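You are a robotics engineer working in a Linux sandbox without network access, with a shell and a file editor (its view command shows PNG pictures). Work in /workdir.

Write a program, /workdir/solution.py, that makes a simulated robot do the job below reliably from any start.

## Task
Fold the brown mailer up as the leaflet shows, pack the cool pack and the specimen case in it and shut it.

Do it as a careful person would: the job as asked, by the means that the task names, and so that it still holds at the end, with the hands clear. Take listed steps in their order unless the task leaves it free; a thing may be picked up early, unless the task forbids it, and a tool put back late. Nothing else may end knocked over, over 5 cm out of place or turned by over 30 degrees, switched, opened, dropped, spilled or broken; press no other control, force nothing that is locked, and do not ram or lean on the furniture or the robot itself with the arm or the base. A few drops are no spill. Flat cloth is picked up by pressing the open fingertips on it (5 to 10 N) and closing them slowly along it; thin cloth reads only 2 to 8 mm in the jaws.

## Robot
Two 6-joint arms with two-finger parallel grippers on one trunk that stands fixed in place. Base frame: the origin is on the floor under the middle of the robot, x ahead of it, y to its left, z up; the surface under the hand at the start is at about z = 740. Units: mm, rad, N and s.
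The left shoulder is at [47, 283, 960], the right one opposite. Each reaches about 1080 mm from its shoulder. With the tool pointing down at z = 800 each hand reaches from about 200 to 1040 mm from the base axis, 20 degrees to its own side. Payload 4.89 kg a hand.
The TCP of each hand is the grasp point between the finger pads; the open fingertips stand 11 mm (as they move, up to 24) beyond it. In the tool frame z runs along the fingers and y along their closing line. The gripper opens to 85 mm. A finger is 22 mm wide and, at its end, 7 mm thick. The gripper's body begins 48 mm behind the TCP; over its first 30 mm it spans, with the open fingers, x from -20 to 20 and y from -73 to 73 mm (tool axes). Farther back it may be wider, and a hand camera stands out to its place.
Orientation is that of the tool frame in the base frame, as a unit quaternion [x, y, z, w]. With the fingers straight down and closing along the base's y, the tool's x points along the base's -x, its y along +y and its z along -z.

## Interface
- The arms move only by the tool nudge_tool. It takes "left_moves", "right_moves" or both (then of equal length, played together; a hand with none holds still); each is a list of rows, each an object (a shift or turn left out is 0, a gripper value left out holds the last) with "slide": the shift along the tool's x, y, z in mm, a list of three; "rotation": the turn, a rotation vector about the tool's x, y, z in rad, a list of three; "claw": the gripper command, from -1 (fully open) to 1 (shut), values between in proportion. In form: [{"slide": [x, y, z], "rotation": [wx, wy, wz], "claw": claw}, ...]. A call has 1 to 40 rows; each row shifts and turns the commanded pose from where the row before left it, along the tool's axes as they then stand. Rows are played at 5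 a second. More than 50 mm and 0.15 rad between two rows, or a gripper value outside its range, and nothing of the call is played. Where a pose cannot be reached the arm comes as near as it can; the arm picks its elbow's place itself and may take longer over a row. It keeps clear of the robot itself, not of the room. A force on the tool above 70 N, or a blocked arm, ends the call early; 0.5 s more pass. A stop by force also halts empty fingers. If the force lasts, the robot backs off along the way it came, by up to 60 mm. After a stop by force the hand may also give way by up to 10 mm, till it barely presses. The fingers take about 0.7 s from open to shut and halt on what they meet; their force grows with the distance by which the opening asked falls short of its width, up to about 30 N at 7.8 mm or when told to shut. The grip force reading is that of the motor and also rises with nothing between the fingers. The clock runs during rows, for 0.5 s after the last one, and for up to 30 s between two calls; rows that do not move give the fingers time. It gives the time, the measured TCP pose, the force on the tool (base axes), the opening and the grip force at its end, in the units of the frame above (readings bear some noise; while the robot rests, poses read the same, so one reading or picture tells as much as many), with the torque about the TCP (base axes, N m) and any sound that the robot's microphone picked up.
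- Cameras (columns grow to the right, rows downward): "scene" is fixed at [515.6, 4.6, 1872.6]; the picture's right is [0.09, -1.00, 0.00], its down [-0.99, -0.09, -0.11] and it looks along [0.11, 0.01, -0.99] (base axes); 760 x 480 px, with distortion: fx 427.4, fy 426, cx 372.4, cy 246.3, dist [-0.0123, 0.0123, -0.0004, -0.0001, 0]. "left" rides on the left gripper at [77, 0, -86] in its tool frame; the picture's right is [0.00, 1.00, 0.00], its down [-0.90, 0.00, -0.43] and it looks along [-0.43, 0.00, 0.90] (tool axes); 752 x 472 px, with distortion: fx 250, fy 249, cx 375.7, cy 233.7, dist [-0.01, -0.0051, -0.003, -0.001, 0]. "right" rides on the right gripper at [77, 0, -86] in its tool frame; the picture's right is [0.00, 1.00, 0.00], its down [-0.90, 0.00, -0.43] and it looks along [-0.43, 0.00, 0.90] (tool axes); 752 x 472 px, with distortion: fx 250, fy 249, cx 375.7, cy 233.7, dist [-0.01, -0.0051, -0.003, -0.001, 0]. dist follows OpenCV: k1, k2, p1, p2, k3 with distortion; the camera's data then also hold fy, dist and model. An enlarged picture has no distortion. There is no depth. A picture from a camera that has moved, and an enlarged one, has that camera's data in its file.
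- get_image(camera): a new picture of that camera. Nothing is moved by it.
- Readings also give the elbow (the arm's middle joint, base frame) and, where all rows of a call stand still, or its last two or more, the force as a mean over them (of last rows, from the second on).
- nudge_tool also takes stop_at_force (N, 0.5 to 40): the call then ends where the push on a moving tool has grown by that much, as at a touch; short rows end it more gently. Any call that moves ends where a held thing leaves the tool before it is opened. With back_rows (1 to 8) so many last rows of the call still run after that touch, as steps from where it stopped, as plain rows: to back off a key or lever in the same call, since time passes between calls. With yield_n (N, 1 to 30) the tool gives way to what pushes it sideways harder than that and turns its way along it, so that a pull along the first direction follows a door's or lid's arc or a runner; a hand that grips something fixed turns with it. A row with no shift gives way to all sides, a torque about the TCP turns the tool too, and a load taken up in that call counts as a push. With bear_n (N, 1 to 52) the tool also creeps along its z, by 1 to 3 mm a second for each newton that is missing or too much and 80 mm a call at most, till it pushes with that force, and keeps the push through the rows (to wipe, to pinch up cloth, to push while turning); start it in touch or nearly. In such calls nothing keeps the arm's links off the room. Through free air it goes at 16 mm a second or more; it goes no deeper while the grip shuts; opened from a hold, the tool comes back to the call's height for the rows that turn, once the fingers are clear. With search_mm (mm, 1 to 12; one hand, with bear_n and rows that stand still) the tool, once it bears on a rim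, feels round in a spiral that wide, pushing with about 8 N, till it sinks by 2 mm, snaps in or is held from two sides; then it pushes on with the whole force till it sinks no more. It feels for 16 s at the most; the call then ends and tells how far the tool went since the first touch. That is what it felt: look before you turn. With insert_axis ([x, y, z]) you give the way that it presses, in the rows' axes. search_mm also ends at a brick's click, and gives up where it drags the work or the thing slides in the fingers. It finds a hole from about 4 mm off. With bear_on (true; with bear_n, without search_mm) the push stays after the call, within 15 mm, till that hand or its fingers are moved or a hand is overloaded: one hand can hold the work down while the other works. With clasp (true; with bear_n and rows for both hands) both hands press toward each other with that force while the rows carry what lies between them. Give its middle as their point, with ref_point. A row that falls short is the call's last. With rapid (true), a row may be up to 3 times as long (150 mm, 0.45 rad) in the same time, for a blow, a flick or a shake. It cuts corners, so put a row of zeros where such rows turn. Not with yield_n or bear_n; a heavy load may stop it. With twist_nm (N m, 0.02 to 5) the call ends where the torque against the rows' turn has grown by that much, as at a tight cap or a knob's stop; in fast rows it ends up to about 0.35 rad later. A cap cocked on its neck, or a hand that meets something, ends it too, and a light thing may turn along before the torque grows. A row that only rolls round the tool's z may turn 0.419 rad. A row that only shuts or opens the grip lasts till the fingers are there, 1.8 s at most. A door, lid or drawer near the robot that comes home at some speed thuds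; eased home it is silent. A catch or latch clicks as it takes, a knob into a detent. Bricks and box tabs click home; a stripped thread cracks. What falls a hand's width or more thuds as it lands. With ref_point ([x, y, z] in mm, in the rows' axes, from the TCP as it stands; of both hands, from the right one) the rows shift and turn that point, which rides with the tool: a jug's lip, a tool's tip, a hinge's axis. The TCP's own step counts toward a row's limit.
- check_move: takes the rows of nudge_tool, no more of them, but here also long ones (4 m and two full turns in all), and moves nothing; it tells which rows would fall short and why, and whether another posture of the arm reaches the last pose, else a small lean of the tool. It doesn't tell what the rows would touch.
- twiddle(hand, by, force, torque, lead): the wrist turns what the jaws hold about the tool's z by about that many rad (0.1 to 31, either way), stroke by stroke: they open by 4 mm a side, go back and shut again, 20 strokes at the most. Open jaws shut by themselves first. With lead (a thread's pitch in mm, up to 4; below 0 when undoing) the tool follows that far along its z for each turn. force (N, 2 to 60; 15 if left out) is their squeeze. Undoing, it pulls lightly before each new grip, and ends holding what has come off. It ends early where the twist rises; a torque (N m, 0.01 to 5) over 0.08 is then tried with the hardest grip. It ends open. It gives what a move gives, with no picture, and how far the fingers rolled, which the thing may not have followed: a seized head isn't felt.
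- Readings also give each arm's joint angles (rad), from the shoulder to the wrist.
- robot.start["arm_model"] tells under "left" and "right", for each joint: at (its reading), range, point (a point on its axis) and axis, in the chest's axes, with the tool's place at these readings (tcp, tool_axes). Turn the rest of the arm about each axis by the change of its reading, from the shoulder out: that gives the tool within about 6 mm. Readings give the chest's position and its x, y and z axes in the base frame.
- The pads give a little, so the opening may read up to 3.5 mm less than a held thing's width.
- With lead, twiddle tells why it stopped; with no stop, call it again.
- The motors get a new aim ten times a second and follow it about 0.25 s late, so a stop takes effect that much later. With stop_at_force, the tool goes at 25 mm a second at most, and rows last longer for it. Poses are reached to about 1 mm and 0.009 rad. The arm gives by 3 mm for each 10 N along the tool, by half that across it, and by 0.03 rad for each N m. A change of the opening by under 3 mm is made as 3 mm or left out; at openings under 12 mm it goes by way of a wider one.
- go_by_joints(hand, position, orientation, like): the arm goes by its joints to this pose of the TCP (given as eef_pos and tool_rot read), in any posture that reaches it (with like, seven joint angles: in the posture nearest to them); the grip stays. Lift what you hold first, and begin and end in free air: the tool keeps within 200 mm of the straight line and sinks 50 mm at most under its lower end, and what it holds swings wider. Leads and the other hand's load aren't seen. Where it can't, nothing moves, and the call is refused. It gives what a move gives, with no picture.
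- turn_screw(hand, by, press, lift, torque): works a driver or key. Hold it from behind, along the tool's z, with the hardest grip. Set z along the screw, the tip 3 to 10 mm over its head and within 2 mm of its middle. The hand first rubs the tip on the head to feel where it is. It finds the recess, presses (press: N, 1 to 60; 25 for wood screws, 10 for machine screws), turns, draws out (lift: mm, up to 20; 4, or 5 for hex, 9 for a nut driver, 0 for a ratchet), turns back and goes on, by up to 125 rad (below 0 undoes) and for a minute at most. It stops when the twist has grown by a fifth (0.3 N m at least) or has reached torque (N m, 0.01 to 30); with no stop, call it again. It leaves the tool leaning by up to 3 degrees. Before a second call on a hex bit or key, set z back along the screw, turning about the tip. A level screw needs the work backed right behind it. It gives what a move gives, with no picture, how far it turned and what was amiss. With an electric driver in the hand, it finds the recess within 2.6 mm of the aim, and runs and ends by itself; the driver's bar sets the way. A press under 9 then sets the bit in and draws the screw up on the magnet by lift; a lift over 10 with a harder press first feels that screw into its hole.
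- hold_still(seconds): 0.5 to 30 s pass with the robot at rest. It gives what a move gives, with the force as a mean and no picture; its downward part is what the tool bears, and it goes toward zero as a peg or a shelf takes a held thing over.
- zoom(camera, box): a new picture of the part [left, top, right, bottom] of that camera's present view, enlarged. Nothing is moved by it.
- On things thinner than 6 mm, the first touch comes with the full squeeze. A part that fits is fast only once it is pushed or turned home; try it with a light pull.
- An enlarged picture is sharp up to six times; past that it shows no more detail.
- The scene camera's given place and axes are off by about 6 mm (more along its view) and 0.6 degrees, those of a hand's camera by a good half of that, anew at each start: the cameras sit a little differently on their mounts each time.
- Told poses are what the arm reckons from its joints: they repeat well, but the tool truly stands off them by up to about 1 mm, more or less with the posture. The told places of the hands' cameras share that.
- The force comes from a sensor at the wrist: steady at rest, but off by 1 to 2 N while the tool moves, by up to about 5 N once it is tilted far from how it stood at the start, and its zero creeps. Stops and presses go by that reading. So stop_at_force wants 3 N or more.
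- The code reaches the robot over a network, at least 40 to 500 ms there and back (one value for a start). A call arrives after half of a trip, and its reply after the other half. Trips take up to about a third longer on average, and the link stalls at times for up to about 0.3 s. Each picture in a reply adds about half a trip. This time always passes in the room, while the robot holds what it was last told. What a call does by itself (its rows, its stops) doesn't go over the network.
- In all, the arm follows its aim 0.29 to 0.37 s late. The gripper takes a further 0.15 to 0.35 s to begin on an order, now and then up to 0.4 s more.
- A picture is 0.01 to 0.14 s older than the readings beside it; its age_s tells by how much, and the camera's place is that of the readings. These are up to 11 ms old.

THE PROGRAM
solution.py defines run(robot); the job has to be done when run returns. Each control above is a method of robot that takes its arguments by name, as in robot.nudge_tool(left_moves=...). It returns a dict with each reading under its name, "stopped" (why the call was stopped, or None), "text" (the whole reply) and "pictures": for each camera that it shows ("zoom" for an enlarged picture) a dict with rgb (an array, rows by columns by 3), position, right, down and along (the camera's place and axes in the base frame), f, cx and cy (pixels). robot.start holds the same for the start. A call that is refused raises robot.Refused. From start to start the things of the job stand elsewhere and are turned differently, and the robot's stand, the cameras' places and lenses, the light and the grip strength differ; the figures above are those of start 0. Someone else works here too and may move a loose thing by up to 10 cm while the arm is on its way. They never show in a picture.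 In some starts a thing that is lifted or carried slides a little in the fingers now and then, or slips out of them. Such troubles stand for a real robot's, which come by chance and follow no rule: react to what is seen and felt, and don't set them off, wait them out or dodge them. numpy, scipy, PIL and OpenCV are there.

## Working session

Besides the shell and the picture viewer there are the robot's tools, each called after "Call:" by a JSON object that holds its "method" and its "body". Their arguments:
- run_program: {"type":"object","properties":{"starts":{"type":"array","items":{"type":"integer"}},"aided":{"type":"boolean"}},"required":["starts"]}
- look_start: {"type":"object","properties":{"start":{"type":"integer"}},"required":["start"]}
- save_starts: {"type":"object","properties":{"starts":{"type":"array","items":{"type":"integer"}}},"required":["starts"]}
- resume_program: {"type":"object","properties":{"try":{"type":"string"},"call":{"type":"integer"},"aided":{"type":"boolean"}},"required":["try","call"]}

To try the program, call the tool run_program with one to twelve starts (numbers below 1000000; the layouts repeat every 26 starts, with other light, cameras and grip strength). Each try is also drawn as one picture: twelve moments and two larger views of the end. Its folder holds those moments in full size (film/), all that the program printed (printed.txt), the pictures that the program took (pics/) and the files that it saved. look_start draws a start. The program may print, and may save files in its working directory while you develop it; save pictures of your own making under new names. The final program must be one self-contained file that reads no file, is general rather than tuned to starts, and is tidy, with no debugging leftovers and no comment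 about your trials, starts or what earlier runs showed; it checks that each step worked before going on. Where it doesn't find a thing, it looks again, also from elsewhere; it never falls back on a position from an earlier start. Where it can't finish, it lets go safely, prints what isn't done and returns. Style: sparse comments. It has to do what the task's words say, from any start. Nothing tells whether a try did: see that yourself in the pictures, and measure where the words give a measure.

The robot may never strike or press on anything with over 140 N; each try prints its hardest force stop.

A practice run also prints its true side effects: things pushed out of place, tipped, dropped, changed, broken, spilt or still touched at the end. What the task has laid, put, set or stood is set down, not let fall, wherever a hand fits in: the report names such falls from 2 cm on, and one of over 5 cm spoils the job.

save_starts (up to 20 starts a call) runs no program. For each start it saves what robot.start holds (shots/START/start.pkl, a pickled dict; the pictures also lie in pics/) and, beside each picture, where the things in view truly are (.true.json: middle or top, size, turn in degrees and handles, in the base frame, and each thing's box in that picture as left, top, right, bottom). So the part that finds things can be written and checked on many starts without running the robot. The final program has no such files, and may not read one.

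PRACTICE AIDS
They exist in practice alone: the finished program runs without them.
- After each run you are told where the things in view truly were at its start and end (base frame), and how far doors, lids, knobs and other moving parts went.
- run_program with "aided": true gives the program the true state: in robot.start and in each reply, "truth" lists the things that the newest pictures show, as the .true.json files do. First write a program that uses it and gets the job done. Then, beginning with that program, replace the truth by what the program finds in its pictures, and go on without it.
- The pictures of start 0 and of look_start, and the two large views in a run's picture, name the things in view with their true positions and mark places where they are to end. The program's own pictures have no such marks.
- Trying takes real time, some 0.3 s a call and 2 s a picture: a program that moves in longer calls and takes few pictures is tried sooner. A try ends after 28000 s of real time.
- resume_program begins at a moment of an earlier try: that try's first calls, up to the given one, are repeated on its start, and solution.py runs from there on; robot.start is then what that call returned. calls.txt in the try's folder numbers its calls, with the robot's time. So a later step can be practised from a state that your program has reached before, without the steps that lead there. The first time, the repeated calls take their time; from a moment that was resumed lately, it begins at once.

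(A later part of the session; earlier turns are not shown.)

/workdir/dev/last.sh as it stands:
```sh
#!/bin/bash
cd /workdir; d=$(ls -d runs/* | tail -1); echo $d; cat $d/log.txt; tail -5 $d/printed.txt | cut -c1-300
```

Call:
{"method": "resume_program", "body": {"try": "029_start0", "call": 97, "aided": true}}

```text
start 0: the program ran to its end; ended at 358 s after 95 calls; force stops 0; side effects: specimen box right side is still touched; specimen box right inner is still touched; specimen box left front ear is still touched; specimen box left back ear is still touched; picture: runs/030_start0/film.png
truly, at the start (base frame, mm): brown mailer middle [743.0, 31.0, 741.0], turned -96.0 degrees; cool pack middle [784.0, 419.0, 749.0], turned -119.0 degrees; brown mailer inside top [747.0, 31.0, 743.0], turned -96.0 degrees; specimen case middle [597.0, -372.0, 749.0], turned -109.0 degrees; brown mailer right inner wall middle [723.0, -164.0, 741.0], turned to 0.0 degrees (shut 90.0, open 0.0); brown mailer right wall top middle [726.0, -131.0, 741.0], turned to 0.0 degrees (shut 90.0, open 0.0); brown mailer right outer wall middle [730.0, -97.0, 741.0], turned to 0.0 degrees (shut 90.0, open 0.0); brown mailer right front ear middle [640.0, -81.0, 741.0], turned to -0.0 degrees (shut 90.0, open 0.0); brown mailer right back ear middle [820.0, -100.0, 741.0], turned to 0.0 degrees (shut 90.0, open 0.0); brown mailer left front ear middle [665.0, 162.0, 741.0], turned to -0.0 degrees (shut 90.0, open 0.0); brown mailer right lid wing middle [914.0, -97.0, 741.0], turned to 0.0 degrees (shut 90.0, open 0.0); brown mailer left inner wall middle [763.0, 226.0, 741.0], turned to 0.0 degrees (shut 90.0, open 0.0); brown mailer left wall top middle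 [760.0, 193.0, 741.0], turned to 0.0 degrees (shut 90.0, open 0.0); brown mailer front wall middle [652.0, 40.0, 741.0], turned to 0.0 degrees (shut 90.0, open 0.0); brown mailer left outer wall middle [756.0, 159.0, 741.0], turned to 0.0 degrees (shut 90.0, open 0.0); brown mailer back wall middle [835.0, 21.0, 741.0], turned to -0.0 degrees (shut 90.0, open 0.0)
truly, at the end (base frame, mm): brown mailer middle [638.0, 5.0, 741.0], turned -88.0 degrees; cool pack middle [784.0, 419.0, 749.0], turned -119.0 degrees; brown mailer inside top [642.0, 5.0, 743.0], turned -88.0 degrees; specimen case middle [597.0, -372.0, 749.0], turned -109.0 degrees; brown mailer right front ear middle [605.0, -92.0, 773.0], turned to 89.5 degrees (shut 90.0, open 0.0); brown mailer right inner wall middle [641.0, -74.0, 783.0], turned to 115.3 degrees (shut 90.0, open 0.0); brown mailer right wall top middle [642.0, -92.0, 806.0], turned to 32.8 degrees (shut 90.0, open 0.0); brown mailer left front ear middle [598.0, 101.0, 773.0], turned to 83.6 degrees (shut 90.0, open 0.0); brown mailer left outer wall middle [634.0, 130.0, 757.0], turned to 29.9 degrees (shut 90.0, open 0.0); brown mailer right outer wall middle [642.0, -94.0, 772.0], turned to 89.5 degrees (shut 90.0, open 0.0); brown mailer left back ear middle [676.0, 104.0, 776.0], turned to 84.2 degrees (shut 90.0, open 0.0); brown mailer left wall top middle [633.0, 159.0, 774.0], turned to -0.7 degrees (shut 90.0, open 0.0); brown mailer left inner wall middle [632.0, 176.0, 802.0], turned to 31.9 degrees (shut 90.0, open 0.0); brown mailer front wall middle [574.0, 3.0, 772.0], turned to 85.3 degrees (shut 90.0, open 0.0); brown mailer left lid wing middle [723.0, 117.0, 861.0], turned to -0.7 degrees (shut 90.0, open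 0.0); brown mailer right lid wing middle [709.0, -87.0, 866.0], turned to 71.3 degrees (shut 90.0, open 0.0)
truly, parts that move: brown mailer right inner wall turns from 90 (shut) to 0 (open) degrees: 0 at the start, 0 to 118.8 on the way, 115.3 at the end; brown mailer right wall top turns from 90 (shut) to 0 (open) degrees: 0 at the start, -1 to 32.8 on the way, 32.8 at the end; brown mailer right outer wall turns from 90 (shut) to 0 (open) degrees: 0 at the start, -0.1 to 90 on the way, 89.5 at the end; brown mailer right front ear turns from 90 (shut) to 0 (open) degrees: -0 at the start, -0 to 149.3 on the way, 89.5 at the end; brown mailer right back ear turns from 90 (shut) to 0 (open) degrees: 0 at the start, 0 to 143.8 on the way, 89.4 at the end; brown mailer left front ear turns from 90 (shut) to 0 (open) degrees: -0 at the start, -0 to 152.7 on the way, 83.6 at the end; brown mailer right lid wing turns from 90 (shut) to 0 (open) degrees: 0 at the start, 0 to 73.2 on the way, 71.3 at the end; brown mailer left inner wall turns from 90 (shut) to 0 (open) degrees: 0 at the start, 0 to 80.6 on the way, 31.9 at the end
```

```bash
/workdir/dev/last.sh
```

```text
runs/030_start0
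[98] pose [629.   6. -92.]
drift [-0.1 -1.8 -1.7]
[106] preload t 175.9 l [-20.2  13.1   5. ] F[-0.9 11.5 39.2] g0.0 | r [  30.2 -133.1   -3.6] F[  0.9 -23.4   5. ] g0.0
[107] lifted t 177.5 l [-20.4  13.2   5. ] F[-0.7 11.6 39. ] g0.0 | r [  30.6 -130.    14.1] F[  0.4 -19.1   0. ] g0.0
[114] pose [627.   7. -92.]
drift [ 0.   0.3 -0.2]
[119] ear t 215.1 l [-133.3   -9.5    5.7] F[-1.2 -7.1 28.6] g0.0 | r [65.7 35.8 26.2] F[-0.1 -0.1 -0.2] g0.0
[120]     right (array([0., 0., 1.]), -92.0, 0) lwt=1.2 rbe=143.7 liw=38.3 lbe=-1.2 bw=68.9 rlw=43.2 rwt=1.1 fw=77.5
[125] ear t 230.3 l [-133.3   -9.3    5.7] F[-0.8 -5.2 28.5] g0.0 | r [ 66.9 -36.3  25.6] F[0.2 0.8 0.2] g0.0
[126]     right (array([0., 0., 2.]), -92.0, 0) rfe=149.3 lwt=1.2 liw=38.3 fw=72.3 lbe=-1.2 rbe=83.0 rwt=1.1 bw=68.0 riw=39.2
drift [-0.1 -0.4 -0.8]
[137] ear t 257.2 l [-63.2  32.7  18.3] F[-1.9 -1.4 -0.6] g0.0 | r [133.2 -10.1   5. ] F[ 4.3 -7.2 30.3] g0.0
[138]     left (array([-0.,  1.,  1.]), -93.0, 0) rwt=1.1 lbe=144.0 riw=39.2 rfe=86.3 rbe=83.0 bw=71.9 lwt=1.2 fw=71.9
[144] ear t 272.5 l [-66.8 -36.3  26.3] F[-0.   0.7  0.6] g0.0 | r [133.2  -9.9   5. ] F[ 4.1 -6.6 30.4] g0.0
[145]     left (array([-0.,  1.,  1.]), -93.0, 0) lfe=152.3 rwt=1.1 riw=39.1 rfe=86.3 rbe=83.0 fw=72.2 lbe=83.1 lwt=1.2 bw=70.0 liw=38.3
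[150]     scene (array([-0.,  1.,  2.]), -93.0, 0) lfe=88.1 rlw=43.1 rfe=86.3 rbe=83.0 lbe=83.1 liw=38.3 riw=39.1 lwt=1.2 rwt=1.1
[151] pose [628.3   6.7 -92.6]
drift [-1.  -0.2 -2.6]
[156] pinched t 289.8 l [-177.8  -10.8   13.6] F[-0.3  4.4  0.1] g2.7 | r [4.9 7.9 2.8] F[ 3.4 -9.  35.2] g0.0
[157] 85 t 294.0 l [-99.6 -10.6  85.3] F[-1.3  1.7 -2.7] g2.7 | r [4.9 8.  2.8] F[ 2.6 -8.7 34.8] g0.0
[158]     left (array([-0.3, -0.3,  1. ]), -93.0, 0) liw=23.3 bw=69.9 low=84.4 lfe=88.1 fw=72.2 lbe=87.3 rbe=83.0 rfe=86.3
[163]     left (array([-0.3, -0.3,  1. ]), -93.0, 0) liw=31.9 rlw=43.1 low=39.1 lfe=88.1 bw=69.9 lbe=83.1 fw=72.2 rbe=83.0
drift [ 0.2 -0.9 -2. ]
[167] pinched t 311.5 l [-5.8  7.2  3.5] F[-2.3 -8.3 35.6] g0.0 | r [177.5  -9.3  12. ] F[-1.  -0.8 -1. ] g2.7
[168] 85 t 315.7 l [-5.7  7.3  3.5] F[-1.4 -8.  35.6] g0.0 | r [99.9 -9.5 84.1] F[ 2.4  1.2 -1.6] g3.0
[169]     right (array([-0.4,  0.7,  1. ]), -93.0, 0) riw=22.6 bw=69.8 row=85.1 rfe=87.8 fw=72.2 rbe=87.6 lbe=83.1 lfe=88.1 rlw=43.1 low=39.1
[174]     right (array([-0.4,  0.7,  1. ]), -93.0, 0) riw=32.8 rlw=43.1 row=39.7 rfe=86.3 bw=69.8 rbe=83.0 fw=72.2 lbe=83.1
[175] pose [629.   7. -93.]
[177] ears t 331.6 l [-96.5  -3.2  36.5] F[0.2 2.6 8.5] g64.2 | r [166.   -8.7 128. ] F[ 0.2  0.2 -0.7] g30.0
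[178]     left (array([0., 0., 2.]), -93.0, 0) lfe=87.8 lbe=83.1 low=30.1 liw=31.9 riw=32.8 rlw=43.1 fw=92.2 bw=89.2 lid=-1.9
[181] flat t 340.7 l [-96.7  -2.6  34.7] F[-1.6  1.4 18.1] g68.8 | r [124.1  87.7 132.2] F[ 0.7 -0.6 -2. ] g0.0
[182]     right (array([-4.4,  7.8,  3. ]), -87.0, 1) lfe=91.4 lbe=89.6 low=29.7 rlw=6.2 liw=31.9 riw=32.8 fw=92.2 bw=84.9 rbe=83.1
[185]     right (array([-4.4,  7.8,  1. ]), -87.0, 0) lfe=91.5 lbe=89.5 low=29.7 liw=31.9 fw=92.2 bw=87.0 lid=-1.4 riw=32.8 rlw=24.9
[188] down t 355.0 l [-95.5  -4.2  36.6] F[ 1.7 -1.2 17.7] g88.2 | r [ 81.  -14.2  36.2] F[-2.  -2.6 13.8] g36.5
[189]     right (array([-4.5,  8.8,  1. ]), -87.0, 0) rfe=89.6 riw=118.6 rwt=18.7 lfe=91.6 low=29.7 row=89.8 lbe=91.2 rbe=89.5 liw=31.9 fw=83.9 bw=76.5
[190] shut t 357.7 l [-95.8  -1.9  35.4] F[ 0.6  0.4 18.1] g87.8 | r [ 89.6 -14.   31. ] F[-12.8   0.1  13.4] g30.4
[191]     right (array([1.5, 9.1, 1. ]), -88.0, 0) rfe=89.5 riw=115.3 rwt=32.5 lfe=83.6 low=29.9 row=89.5 lbe=84.2 rbe=89.4 liw=31.9 fw=85.3
[192]     scene (array([1.5, 9.1, 1. ]), -88.0, 0) rfe=89.5 riw=115.3 rwt=32.7 lfe=83.6 low=29.9 row=89.5 lbe=84.2 liw=31.9 fw=85.3 rlw=71.3
real 737.7481429576874
```

```bash
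cd /workdir; ls; ls dev; cat dev/core.py
```

```text
dev
pics
runs
shots
solution.py
start0
base0.py
base1.py
core.py
dbg.py
e1.py
e2.py
e3.py
geo.py
head.py
last.sh
main_dev.py
mk.sh
rect.py
sheet.py
stages.py
t1.py
"""Folds a roll-end mailer, packs a cool pack and a specimen case in it and shuts it."""
import re
from collections import namedtuple

import cv2
import numpy as np
from scipy.optimize import least_squares
from scipy.spatial.transform import Rotation

# The mailer's frame: origin on the table under the middle of its floor, x to the right,
# y toward the lid, z up. A hand is +1 (right) or -1 (left). Lengths in mm, angles in degrees.
RIGHT, LEFT = 1, -1
NAME = {RIGHT: "right", LEFT: "left"}
TABLE_Z = 740.0
DOWN = np.array([[0.0, -1, 0], [-1, 0, 0], [0, 0, -1]])
Pose = namedtuple("Pose", "tip rot gap")


class Failed(Exception):
    pass


def vec(*a):
    return np.array(a, float)


def unit(v):
    return np.asarray(v, float) / np.linalg.norm(v)


def sin(a):
    return np.sin(np.radians(a))


def cos(a):
    return np.cos(np.radians(a))


def wrap(a):
    return (a + 180) % 360 - 180


def turn(axis, a):
    return Rotation.from_euler(axis, a, degrees=True).as_matrix()


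def steps(a, b, size):
    return np.linspace(a, b, int(np.ceil(abs(b - a) / size)) + 1)


def tip_length(gap):
    """How far the fingertips stand beyond the TCP at this opening."""
    return np.sqrt(57.5 ** 2 - (gap / 2 - 5.5) ** 2) - 33.2


def pose(hand, x, y, z, yaw=0, out=0, back=0, gap=0):
    """Fingertips at a point, the hand turned by yaw and leant outward and back; mirrored for the left."""
    rot = turn("y", hand * out) @ turn("x", -back) @ turn("z", hand * yaw) @ DOWN
    return Pose(vec(hand * x, y, z), rot, gap)


def shifted(p, x=0, y=0, z=0, gap=None):
    return Pose(p.tip + vec(x, y, z), p.rot, p.gap if gap is None else gap)


class Rig:
    """Moves the hands through poses given in the mailer's frame."""

    def __init__(self, robot):
        self.robot = robot
        self.last = robot.start
        self.origin, self.yaw = vec(650, 0, TABLE_Z), -90.0
        self.aim, self.gap = {}, {}
        self.loaded = False
        for hand in NAME:
            self.gap[hand] = min(85.0, self.read(hand, "finger_gap"))
            self.sync(hand)

    @property
    def axes(self):
        return turn("z", self.yaw)

    def set_frame(self, x, y, yaw):
        self.origin, self.yaw = vec(x, y, TABLE_Z), yaw

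    def to_base(self, p):
        return self.origin + np.asarray(p, float) @ self.axes.T

    def to_frame(self, p):
        return (np.asarray(p, float) - self.origin) @ self.axes

    def read(self, hand, what):
        return self.last[f"{NAME[hand]}_{what}"]

    def measured(self, hand):
        return vec(*self.read(hand, "eef_pos")), Rotation.from_quat(self.read(hand, "tool_rot")).as_matrix()

    def sync(self, hand):
        self.aim[hand] = self.measured(hand)

    def _in_frame(self, tcp, rot, gap):
        return Pose(self.to_frame(tcp + rot[:, 2] * tip_length(gap)), self.axes.T @ rot, gap)

    def now(self, hand):
        """The commanded pose."""
        return self._in_frame(*self.aim[hand], self.gap[hand])

    def tip(self, hand):
        """Where the fingertips are measured to be."""
        return self._in_frame(*self.measured(hand), self.read(hand, "finger_gap")).tip

    def force(self, hand):
        return vec(*self.read(hand, "force")) @ self.axes

    def _sample(self, hand, path, step, swing):
        out, a = [], self.now(hand)
        for b in path:
            rotvec = Rotation.from_matrix(a.rot.T @ b.rot).as_rotvec()
            n = max(1, np.linalg.norm(b.tip - a.tip) / step, np.degrees(np.linalg.norm(rotvec)) / swing,
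                    abs(b.gap - a.gap) / 15)
            n = int(np.ceil(n - 1e-6))
            for t in np.arange(1, n + 1) / n:
                out.append(Pose(a.tip + t * (b.tip - a.tip), a.rot @ Rotation.from_rotvec(t * rotvec).as_matrix(),
                                a.gap + t * (b.gap - a.gap)))
            a = b
        return out

    def _row(self, hand, p):
        rot = self.axes @ p.rot
        tcp = self.to_base(p.tip) - rot[:, 2] * tip_length(p.gap)
        was, was_rot = self.aim[hand]
        row = {"slide": (was_rot.T @ (tcp - was)).tolist(),
               "rotation": Rotation.from_matrix(was_rot.T @ rot).as_rotvec().tolist()}
        if abs(p.gap - self.gap[hand]) > 1e-6:
            row["claw"] = float(np.clip(1 - p.gap / 42.5, -1, 1))
        self.aim[hand], self.gap[hand] = (tcp, rot), p.gap
        return row

    def move(self, paths, step=38, swing=8, **options):
        """Plays {hand: [poses]}; tells whether it ran to its end."""
        samples = {hand: self._sample(hand, path, step, swing) for hand, path in paths.items()}
        count = max(map(len, samples.values()))
        for first in range(0, count, 40):
            rows = {f"{NAME[hand]}_moves": [self._row(hand, poses[min(i, len(poses) - 1)])
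                                            for i in range(first, min(count, first + 40))]
                    for hand, poses in samples.items()}
            self.last = self.robot.nudge_tool(**rows, **options)
            stop = self.last["stopped"]
            if stop:
                found = re.search(r"row (\d+)", stop)
                row = first + (int(found.group(1)) - 1 if found else 0)
                rest = {hand: poses[min(row, len(poses) - 1):] for hand, poses in samples.items()}
                for hand in paths:
                    self.sync(hand)
                    self.gap[hand] = rest[hand][0].gap
                # Card that slides out between the jaws reads as a lost load.
                if "left the tool" in stop and not self.loaded:
                    return self.move(rest, step, swing, **options)
                return False
        return True

    def error(self, hand):
        (a, a_rot), (b, b_rot) = self.aim[hand], self.measured(hand)
        return np.linalg.norm(a - b), np.degrees(Rotation.from_matrix(a_rot.T @ b_rot).magnitude())

    def work(self, hand, path, step=8, swing=8):
        """A move in touch with something."""
        if not self.move({hand: path}, step, swing):
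            raise Failed(f"the {NAME[hand]} hand was stopped: {self.last['stopped']}")

    def travel(self, paths, step=38):
        """A move that ends in free air, exactly at the last pose."""
        for _ in range(3):
            if not self.move(paths, step):
                raise Failed(f"a hand was stopped on its way: {self.last['stopped']}")
            paths = {hand: path[-1:] for hand, path in paths.items()
                     if self.error(hand)[0] > 1.5 or self.error(hand)[1] > 1.0}
            if not paths:
                return
            for hand in paths:
                self.sync(hand)
        if any(np.linalg.norm(self.tip(hand) - path[-1].tip) > 4 for hand, path in paths.items()):
            raise Failed("a pose is out of reach")

    def touch(self, hand, shift, force=4):
        """Goes on by shift till it touches; tells whether it did."""
        return not self.move({hand: [shifted(self.now(hand), *shift)]}, step=2, stop_at_force=force)

    def hold(self, hand, force, lean=(0, 0), rows=5):
        """Presses down, a little along lean, and keeps pressing while the other hand works."""
        p = self.now(hand)
        axis = p.rot.T @ unit([*lean, -1])
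        self.move({hand: [p] * rows}, bear_n=force, bear_on=True, insert_axis=axis.tolist())
        self.sync(hand)

    def rest(self, seconds=0.6):
        self.last = self.robot.hold_still(seconds=seconds)

    def picture(self, camera):
        return self.robot.get_image(camera=camera)["pictures"][camera]
```

```bash
cd /workdir; cat dev/stages.py; cat dev/head.py; cat dev/t1.py; cat dev/dbg.py; cat dev/mk.sh; cat dev/last.sh
```

```text
def park_pose(hand, gap=0):
    return pose(hand, 330, -40, 260, gap=gap)


PIVOT = vec(0, 50, 0)
# Inside corners of the flat blank; fingertips in two opposite ones cage it.
SIDE_NOTCH, LID_NOTCH = vec(152, 61, 0), vec(86, 234, 0)
CAGES = [(SIDE_NOTCH * [s, -1, 1], far * [-s, 1, 1]) for s in (1, -1) for far in (SIDE_NOTCH, LID_NOTCH)]
SWING = 50


def beyond_reach(hand, p):
    """How far a point on the table lies beyond what an upright hand reaches."""
    return max(0, np.hypot(p[0] - 60, p[1] + hand * 420) - 905)


def slide_blank(rig, now, goal):
    """Slides the flat blank from one (x, y, yaw) toward another, as far as one stroke turns it."""
    want = wrap(goal[2] - now[2])
    start, end = (vec(p[0], p[1], TABLE_Z) + turn("z", p[2]) @ PIVOT for p in (now, goal))

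    def finger(corner, angle, t, slack):
        axes = turn("z", now[2] + angle * t)
        room = vec(*(np.abs(axes.T[:2, :2]) @ [11, 6.5] + slack), 0)
        return start + t * (end - start) + axes @ (corner + room * np.sign(corner) - PIVOT)

    def stroke(cage):
        cage = sorted(cage, key=lambda corner: -finger(corner, 0, 0, 0)[1])
        d = finger(cage[0], 0, 0, 0) - finger(cage[1], 0, 0, 0)
        slant = np.degrees(np.arctan2(-d[0], d[1]))
        angle = np.clip(slant + want, -SWING, SWING) - slant
        excess = max(beyond_reach(hand, finger(corner, angle, t, 15))
                     for hand, corner in zip((LEFT, RIGHT), cage) for t in (0, 0.5, 1))
        return (excess + 5 * max(0, abs(slant) - SWING), abs(want - angle) + 0.1 * abs(slant)), angle, cage

    _, by, cage = min(map(stroke, CAGES), key=lambda s: s[0])
    corners = dict(zip((LEFT, RIGHT), cage))
    rig.set_frame(start[0], start[1], -90)

    def at(hand, t, slack, z=-0.7):
        return pose(RIGHT, *rig.to_frame(finger(corners[hand], by, t, slack))[:2], z)

    rig.travel({hand: [at(hand, 0, 15, 110), at(hand, 0, 15, 10)] for hand in NAME})
    rig.move({hand: [at(hand, 0, 15), at(hand, 0, 3)] for hand in NAME}, step=5)
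    show(rig,'pressed')
    n = int(max(abs(by) / 2.5, np.linalg.norm(end - start) / 8)) + 1
    for ts in np.array_split(np.arange(1, n + 1) / n, 5):
        rig.move({hand: [at(hand, t, 3) for t in ts] for hand in NAME})
        show(rig,f'dragged {by*ts[-1]:.0f}'); log(np.array(true_pose(truth(rig,'scene',quiet=True))), start+ts[-1]*(end-start)-turn('z',now[2]+by*ts[-1])@PIVOT, now[2]+by*ts[-1])
    rig.travel({hand: [at(hand, 1, 8, 3), at(hand, 1, 8, 110)] for hand in NAME})


STIFFNESS = 2.7


def press(rig, hand, p, force=40, lean=(0, 0), others=None):
    """Sets a hand down on the card at p and leaves it pressing."""
    p = shifted(p, z=np.abs(p.rot[2, :2]) @ [11, 6.5])
    rig.travel({hand: [shifted(p, z=80), shifted(p, z=3)], **(others or {})})
    rig.hold(hand, force, lean)
    log('drift', rig.tip(hand) - p.tip)


def feel(rig, hand, direction, force, zero, limit):
    """Advances in small steps until the hand pushes with this force; gives the push reached."""
    while True:
        push = (zero - rig.force(hand)) @ direction
        step = min(6, limit, (force - push) / STIFFNESS)
        if push > 0.75 * force or step < 0.2:
            return push
        limit -= step
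        rig.work(hand, [shifted(rig.now(hand), *(direction * step))], step=2)


def lift_edge(rig, hand, at, length, peak, dwell=0):
    """Folds a flat panel up by its free edge. at(d, z) is the finger's pose d outside the hinge."""
    inward, clear = unit(at(0, 0).tip - at(1, 0).tip), length + 23
    zero = rig.force(hand)
    for room in (5, 10, 3):
        rig.work(hand, [at(length + 11 + room, 6), at(length + 11 + room, -0.8)], step=4)
        feel(rig, hand, vec(0, 0, -1), 4, zero, 2.5)
        rig.work(hand, [shifted(rig.now(hand), *((room + 5) * inward))], step=2.5)
        push = feel(rig, hand, inward, 24, zero, 12)
        edge = shifted(rig.now(hand), *(-inward * push / STIFFNESS))
        show(rig,'preload')
        arc = [shifted(edge, *((length - (length - 8) * cos(a)) * inward + vec(0, 0, (length - 3) * sin(a))))
               for a in steps(4, 48, 4)]
        rig.work(hand, arc[:5], step=6)
        raised = (zero - rig.force(hand)) @ inward > 4
        show(rig,'lifted')
        rig.work(hand, arc[5:] + [at(clear, length * 0.75), at(clear, 8)], step=12)
        if raised:
            return push_over(rig, hand, at, 11, length, 20, peak, dwell)
    raise Failed("a flat panel could not be lifted")


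def push_over(rig, hand, at, reach, length, start, peak, dwell):
    """Pushes a raised panel on to the peak angle and lets it spring back slowly."""
    def on(a):
        if a < 90:
            return at(length * cos(a) + 1.5 * sin(a) + reach, max(6, length * sin(a) - 10.5))
        return at((length - 12) * cos(a) + 1.5 * sin(a) + reach, 1.5 + (length - 12) * sin(a) - 1.5 * cos(a))

    rig.work(hand, [on(a) for a in steps(start, peak, 8)], step=10)
    if dwell:
        rig.rest(dwell)
    rig.work(hand, [on(a) for a in steps(peak - 10, 0.5 * peak - 12, 10)], step=12)


def bend_wing(rig):
    def at(d, z):
        return pose(RIGHT, 87 + d, 198, z, yaw=90)

    press(rig, LEFT, pose(LEFT, 10, 195, 3, out=35, back=-10), lean=(0.35, 0), others={RIGHT: [at(72, 100), at(72, 10)]})
    lift_edge(rig, RIGHT, at, 52, 70)
    rig.travel({RIGHT: [at(72, 100)], LEFT: [shifted(rig.now(LEFT), z=80)]})


def bend_inner_wall(rig, hand, peak):
    def at(d, z):
        return pose(hand, 162.5 + d, 0, z, yaw=90)

    press(rig, -hand, pose(-hand, -108, 0, 3, out=42, yaw=90), lean=(0.35 * hand, 0), others={hand: [at(82, 100), at(82, 10)]})
    lift_edge(rig, hand, at, 62, peak)
    rig.travel({hand: [at(82, 100)], -hand: [shifted(rig.now(-hand), z=80)]})


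def fold_front_wall(rig):
    def at(d, z):
        return pose(RIGHT, 30, -61.5 - d, z)

    press(rig, LEFT, pose(LEFT, 20, 15, 3, out=35), lean=(0, -0.35), others={RIGHT: [at(81, 110), at(81, 10)]})
    lift_edge(rig, RIGHT, at, 60.5, 136, 7)
    rig.travel({RIGHT: [at(55, 110)], LEFT: [shifted(rig.now(LEFT), z=80)]})


def behind_lid(angle, radius, x):
    """The right finger's pose when it bears on the outside of the lid."""
    base = pose(RIGHT, 0, 0, 0, yaw=90, out=50)
    outside = vec(0, sin(angle), -cos(angle))
    clear = 1.5 + 11 * abs(outside @ base.rot[:, 0]) + 6.5 * abs(outside @ base.rot[:, 1])
    return shifted(base, *(vec(x, 61.5 + radius * cos(angle), 1.5 + radius * sin(angle)) + clear * outside))


def by_outer_finger(hand, x, y, z, out, gap):
    """Jaws closing across the box, the outer finger's inner tip at a point."""
    return pose(hand, x - gap / 2 * cos(out), y, z + gap / 2 * sin(out), out=out, gap=gap)


def turned(p, axis, point, angle):
    rot = turn(axis, angle)
    return Pose(point + rot @ (p.tip - point), rot @ p.rot, p.gap)


def fold_back_wall(rig):
    hinge = vec(0, 61.5, 1.5)
    press(rig, LEFT, pose(LEFT, 0, -15, 3, out=40, back=-20), 35,
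          others={RIGHT: [by_outer_finger(RIGHT, 185, 196, 110, 48, 60), by_outer_finger(RIGHT, 165, 196, 8, 48, 60)]})
    fork = shifted(by_outer_finger(RIGHT, 100, 196, 11, 48, 3), gap=0)
    rig.work(RIGHT, [by_outer_finger(RIGHT, 102, 196, 8, 48, 60)], step=12)
    rig.work(RIGHT, [shifted(fork, gap=20), fork, fork, fork, fork], step=4)
    show(rig,'under')
    rig.work(RIGHT, [turned(fork, "x", hinge, a) for a in steps(3, 58, 4)], step=10)
    rig.work(RIGHT, [turned(fork, "x", hinge, a) for a in steps(52, 22, 6)], step=18)
    rig.work(RIGHT, [turned(shifted(fork, gap=24), "x", hinge, 22)] * 3)
    rig.travel({RIGHT: [turned(shifted(fork, 60 * sin(48), 0, 60 * cos(48), gap=24), "x", hinge, 22),
                        behind_lid(20, 135, 190), behind_lid(9, 135, 175)]})
    rig.work(RIGHT, [behind_lid(9, 135, 80)], step=15)
    rig.work(RIGHT, [behind_lid(a, np.interp(a, [40, 110], [135, 115]), 80) for a in steps(12, 112, 6)], step=15)
    rig.work(RIGHT, [behind_lid(a, 115, 80) for a in steps(105, 45, 8)], step=18)
    rig.travel({LEFT: [shifted(rig.now(LEFT), z=60)]})
    press(rig, LEFT, pose(LEFT, 140, -15, 3, out=42), 35)
    relocate(rig)
    rig.work(RIGHT, [behind_lid(a, np.interp(a, [100, 136], [115, 75]), 75) for a in steps(50, 138, 6)], step=14)
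    rig.rest(7)
    show(rig,'137'); truth(rig)
    rig.work(RIGHT, [behind_lid(a, np.interp(a, [100, 136], [115, 75]), 75) for a in steps(130, 66, 6)], step=14)
    rig.travel({RIGHT: [shifted(rig.now(RIGHT), x=90, y=10), shifted(rig.now(RIGHT), x=130, y=-60, z=40)], LEFT: [shifted(rig.now(LEFT), x=-30, z=90)]})
    truth(rig)


def fold_ear(rig, hand, end, peak=152):
    """Sweeps an ear round; end is -1 for the front wall's and 1 for the back wall's."""
    def at(a, off=0, lift=0):
        lean = 35 * (end > 0)
        base = pose(hand, 0, 0, 0, out=lean * cos(0.6 * max(a, 0)), back=-lean * sin(0.6 * max(a, 0)))
        along, outside = vec(hand * cos(a), -end * sin(a), 0), vec(hand * sin(a), end * cos(a), 0)
        clear = 1.5 + 11 * abs(outside[1]) + 6.5 * abs(outside[0]) + off
        return shifted(base, *(vec(hand * 95, end * 68, 26 + lift) + 40 * along + clear * outside))

    if end > 0:
        rig.travel({hand: [pose(hand, 230, -40, 110), shifted(at(0, 18, 75), hand * 70), shifted(at(0, 18), hand * 60), at(0, 18)]})
    else:
        rig.travel({hand: [at(0, 18, 75), at(0, 18)]})
    rig.work(hand, [at(a) for a in steps(0, peak, 10)], step=12)
    rig.rest(4)
    show(rig,'ear'); truth(rig,NAME[hand])
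    rig.work(hand, [at(a) for a in steps(peak - 10, 75, 12)], step=12)
    rig.travel({hand: [at(75, 6), at(75, 10, 75)]})


def fold_ears(rig, hand):
    press(rig, -hand, pose(-hand, 133, -10, 3, yaw=90, out=15), 30)
    fold_ear(rig, hand, 1)
    fold_ear(rig, hand, -1)
    rig.travel({-hand: [shifted(rig.now(-hand), z=110)]})


def by_inner_finger(hand, x, y, z, out, gap):
    """Jaws closing across the box, the inner finger's back tip at a point."""
    return pose(hand, x + (gap / 2 + 7) * cos(out), y, z - (gap / 2 + 7) * sin(out), out=out, gap=gap)


def raise_side(rig, hand):
    """Takes the inner wall by its faces and stands the outer wall up with it."""
    y = -10

    def grip(a, gap=0, off=0):
        slope = a + np.interp(a, [0, 85], [42, 22])
        return pose(hand, 98 + 68 * cos(a) + (16 + off) * cos(slope), y, 1.5 + 68 * sin(a) + (16 + off) * sin(slope),
                    out=90 - slope, gap=gap)

    press(rig, -hand, pose(-hand, 6, 8, 3, out=22), 35,
          others={hand: [by_outer_finger(hand, 260, y, 110, 48, 60), by_outer_finger(hand, 245, y, 8, 48, 60)]})
    rig.work(hand, [by_outer_finger(hand, 181, y, 8, 48, 60)], step=12)
    rig.work(hand, [grip(0, 20)] + [grip(0)] * 4, step=4)
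    show(rig,'pinched')
    rig.work(hand, [grip(a) for a in steps(4, 85, 5)], step=10)
    show(rig,'85'); truth(rig,NAME[hand])
    rig.work(hand, [grip(a) for a in steps(80, 45, 6)], step=12)
    rig.work(hand, [grip(45, 30)] * 3)
    rig.travel({hand: [grip(45, 30, 65)], -hand: [shifted(rig.now(-hand), z=130)]})
    truth(rig,NAME[hand])


def square_walls(rig, hand):
    """Presses one side's two ears down, which pulls the front and back walls upright."""
    top = pose(hand, 96, -4, 69, yaw=90, gap=58)
    rig.travel({hand: [shifted(top, z=70), top]})
    rig.hold(hand, 18, rows=16)
    show(rig,'ears'); truth(rig,NAME[hand])


def flatten_wing(rig):
    def at(y, x=124):
        return pose(RIGHT, x, y, 132, yaw=90, out=50)

    rig.travel({RIGHT: [shifted(at(0), 60, z=50), at(0)]})
    rig.work(RIGHT, [at(88)])
    rig.rest(2)
    show(rig,'flat'); truth(rig,'right')
    rig.work(RIGHT, [at(35)], step=10)
    rig.travel({RIGHT: [shifted(at(20), 70, z=50)]})
    truth(rig,'right')


def roll_side(rig, hand):
    y = -15

    def wrap_at(out, gap, z, x=100):
        return by_outer_finger(hand, x, y, z, out, gap)

    rig.travel({hand: [wrap_at(45, 58, 100, 245), wrap_at(45, 58, 49, 235)]})
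    rig.work(hand, [wrap_at(45, 58, 49)], step=10)
    rig.work(hand, [wrap_at(20, 54, 48), wrap_at(8, 45, 37), wrap_at(0, 34, 29)], step=4, swing=5)
    show(rig,'down'); truth(rig,NAME[hand])
    shut = pose(hand, 95, y, 24)
    rig.work(hand, [wrap_at(0, 22, 24), wrap_at(0, 12, 24), shut, shut, shut], step=2)
    show(rig,'shut'); truth(rig,NAME[hand])
def relocate(rig,cam='scene'):
    p=true_pose(truth(rig,cam,quiet=True)); rig.set_frame(*p); log(f'[{rig.robot.n}] pose',np.array(p)); return p
def run(robot):
    rig=Rig(Counter(robot)); rig.robot.n=N0
    try:
        main(rig)
    except Failed as e:
        log('FAILED',e); show(rig)
    log('real',time.time()-T0)
def main(rig):
    p=relocate(rig)
    fold_front_wall(rig)
    p=relocate(rig)
    fold_ears(rig,RIGHT)
    fold_ears(rig,LEFT)
    truth(rig)
    p=relocate(rig)
    raise_side(rig,LEFT)
    raise_side(rig,RIGHT)
    p=relocate(rig)
    square_walls(rig,LEFT)
    flatten_wing(rig)
    roll_side(rig,RIGHT)
    truth(rig)
N0=97
np.set_printoptions(precision=1, suppress=True, linewidth=200)
import time
T0=time.time()
def log(*a):
    with open('log.txt','a') as f: print(*a,file=f)
class Counter:
    def __init__(s,r): s._r=r; s.n=0; s.start=r.start; s.Refused=r.Refused
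    def __getattr__(s,k):
        f=getattr(s._r,k)
        def g(**kw):
            s.n+=1; r=f(**kw)
            ex=[l[:150] for l in r['text'].split('\n') if not l.startswith(('left_','right_','chest','time_s','left joints','right joints'))]
            ex=[l for l in ex if l and 'as much as was asked' not in l and k not in('get_image','zoom')]
            if ex: log('   #',s.n,k,ex)
            return r
        return g
def short(k): return ''.join(w[0] for w in k.split()) if k!='lid' else k
def show(rig,tag=''):
    log(f'[{rig.robot.n}]',tag,'t',rig.last['time_s'],' | '.join(f"{NAME[h][0]} {rig.tip(h)} F{rig.force(h)} g{rig.read(h,'finger_gap')}" for h in (LEFT,RIGHT)))
def truth(rig,cam='scene',tag='',quiet=False):
    r=rig.robot.get_image(camera=cam)
    T={t['name'].replace('brown mailer ',''): t for t in r['truth']}
    m=T.get('brown mailer')
    if not quiet: log(f'[{rig.robot.n}]   ',tag,cam,(rig.to_frame(m['centre']),m['yaw'],m['tilt']) if m else '',' '.join(f"{short(k)}={v['now']}" for k,v in T.items() if 'now' in v and abs(v['now'])>0.9))
    return T
def true_pose(T):
    m=T['brown mailer']; c=np.array(m['centre'][:2]); yaw=m['yaw']
    for part in ('inner wall','outer wall'):
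        a,b=T.get('left '+part),T.get('right '+part)
        if a and b and (part=='outer wall' or abs(a['now'])+abs(b['now'])<1):
            d=np.array(b['pivot'])-np.array(a['pivot']); yaw=np.degrees(np.arctan2(d[1],d[0]))
            c=(c+(np.array(b['pivot'])+np.array(a['pivot']))[:2])/3; break
    return c[0],c[1],yaw
#!/bin/bash
cd /workdir/dev; cat "$@" > ../solution.py
#!/bin/bash
cd /workdir; d=$(ls -d runs/* | tail -1); echo $d; cat $d/log.txt; tail -5 $d/printed.txt | cut -c1-300
```

```bash
cd /workdir; cat dev/geo.py
```

```text
"""dev: crude clearance check of hand poses against the mailer's panels"""
import numpy as np, cv2
exec(open('/workdir/dev/core.py').read())
def rot_about(axis,point,a):
    T=np.eye(4); R=turn(axis,a); T[:3,:3]=R; T[:3,3]=np.array(point)-R@np.array(point,float); return T
def panels(**A):
    g=lambda k:A.get(k,0)
    P={}
    fw=rot_about('x',(0,-61.5,1.5),-g('fw')); bw=rot_about('x',(0,61.5,1.5),g('bw'))
    lid=bw@rot_about('x',(0,123,1.5),g('lid')); flap=lid@rot_about('x',(0,242,1.5),g('flap'))
    rect=lambda x0,x1,y0,y1:[(x0,y0),(x1,y0),(x1,y1),(x0,y1)]
    P['fw']=(fw,rect(-95,95,-122,-61.5)); P['bw']=(bw,rect(-95,95,61.5,123)); P['lid']=(lid,rect(-87,87,123,242))
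    P['flap']=(flap,[(-83,242),(83,242),(83,278),(77,292),(63,298),(-63,298),(-77,292),(-83,278)])
    for s,n in((1,'r'),(-1,'l')):
        m=lambda pts:[(s*x,y) for x,y in pts]
        ow=rot_about('y',(s*98,0,1.5),-s*g(n+'ow')); wt=ow@rot_about('y',(s*159,0,1.5),-s*g(n+'wt')); iw=wt@rot_about('y',(s*166,0,1.5),-s*g(n+'iw'))
        P[n+'ow']=(ow,m(rect(98,159,-62,62))); P[n+'iw']=(iw,m(rect(166,225,-58,58)))
        ear=[(95,66),(152,66),(152,104),(127,117),(95,120)]
        P[n+'fe']=(fw@rot_about('y',(s*95,0,1.5),-s*g(n+'fe')),m([(x,-y) for x,y in ear]))
        P[n+'be']=(bw@rot_about('y',(s*95,0,1.5),-s*g(n+'be')),m(ear))
        P[n+'lw']=(lid@rot_about('y',(s*87,0,1.5),-s*g(n+'lw')),m([(87,125),(100,128),(115,141),(128,158),(139,178),(139,218),(87,235)]))
    return P
def points(P,step=3):
    out={}
    for k,(T,poly) in P.items():
        poly=np.array(poly,np.float32); lo,hi=poly.min(0),poly.max(0)
        g=[(x,y) for x in np.arange(lo[0],hi[0],step) for y in np.arange(lo[1],hi[1],step) if cv2.pointPolygonTest(poly,(float(x),float(y)),False)>=0]
        for a,b in zip(poly,np.roll(poly,1,0)): g+= [a+t*(b-a) for t in np.linspace(0,1,int(np.linalg.norm(b-a)/2)+2)]
        g=np.c_[np.array(g),np.full(len(g),1.5),np.ones(len(g))]
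        out[k]=(g@T.T)[:,:3]
    return out
def hand_boxes(gap):
    # in tip frame: z<=0 behind the tips
    L=tip_length(gap); B={}
    for s,n in((1,'+'),(-1,'-')):
        iv=lambda a,b:sorted((s*a,s*b))
        B['pad'+n]=[(-11,11),iv(gap/2,gap/2+7),(-37.5,0)]
        for i,z in enumerate((24,32,40,48)):
            B[f'flare{n}{i}']=[(-11,11),iv(gap/2+2,gap/2+7+(z-18)*24/33),(-z-8,-z)]
        wide=62+gap/85*11
        for i,z in enumerate((56,64,72)):
            B[f'link{n}{i}']=[(-19,19),iv(max(0,gap/2-(z-56)*1.2),gap/2+31+(wide-gap/2-31)*(z-48)/36),(-z-8,-z)]
        B['knuckle'+n]=[(-19,19),iv(0,wide),(-78-L,-80)]
    B['palm']=[(-20,20),(-40,40),(-78-L,-48-L)]
    B['body']=[(-38,38),(-43,43),(-150-L,-78-L)]
    B['wrist']=[(-48,48),(-48,48),(-300-L,-150-L)]
    B['cam']=[(30,98),(-22,22),(-115-L,-74-L)]
    return B
def clearance(p,pts):
    res={}
    B=hand_boxes(p.gap)
    for k,q in pts.items():
        loc=(q-p.tip)@p.rot
        for n,b in B.items():
            b=np.array(b,float); d=np.maximum(b[:,0]-loc,loc-b[:,1])
            dist=(np.linalg.norm(np.maximum(d,0),axis=1)+np.minimum(d.max(1),0)).min()-1.5
            if k not in res or dist<res[k][0]: res[k]=(dist,n)
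    low=min(((np.array(c)@p.rot.T+p.tip)[2],n) for n,b in B.items() for c in [(x,y,z) for x in b[0] for y in b[1] for z in b[2]])
    res['table']=low
    return res
def report(tag,p,limit=10,**A):
    r=clearance(p,points(panels(**A)))
    print(tag,np.round(p.tip),' '.join(f'{k}:{d:.0f}({n})' for k,(d,n) in r.items() if d<limit))
def hand_points(p):
    out=[]
    for n,b in hand_boxes(p.gap).items():
        g=np.array(np.meshgrid(*[np.linspace(a,c,int((c-a)/10)+2) for a,c in b])).reshape(3,-1).T
        out.append(g@p.rot.T+p.tip)
    return np.vstack(out)
def between(p,q):
    return clearance(p,{'other':hand_points(q)})['other']
def draw(name,poses,states,views=((0,2),(1,2),(0,1)),scale=1.0,span=((-250,250),(-250,250),(-10,330))):
    rows=[]
    for ps,A in zip(poses,states):
        row=[]
        for i,j in views:
            W,H=int((span[i][1]-span[i][0])*scale),int(340*scale)
            im=np.full((H,W,3),255,np.uint8); j0=span[j][0] if j==2 else -170
            px=lambda q:np.c_[(q[:,i]-span[i][0])*scale,H-(q[:,j]-j0)*scale].round().astype(np.int32)
            for k,(T,poly) in panels(**A).items():
                q=(np.c_[np.array(poly,float),np.full(len(poly),1.5),np.ones(len(poly))]@T.T)[:,:3]
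                cv2.polylines(im,[px(q)],True,(30,90,160),1,cv2.LINE_AA)
            for p,col in zip(ps,((200,0,0),(0,140,0))):
                for n,b in hand_boxes(p.gap).items():
                    c=np.array([(x,y,z) for x in b[0] for y in b[1] for z in b[2]])@p.rot.T+p.tip
                    cv2.polylines(im,[cv2.convexHull(px(c))],True,col,1,cv2.LINE_AA)
            cv2.rectangle(im,(0,0),(W-1,H-1),(200,200,200)); row.append(im)
        rows.append(np.hstack(row))
    cv2.imwrite(name,np.vstack(rows))
```

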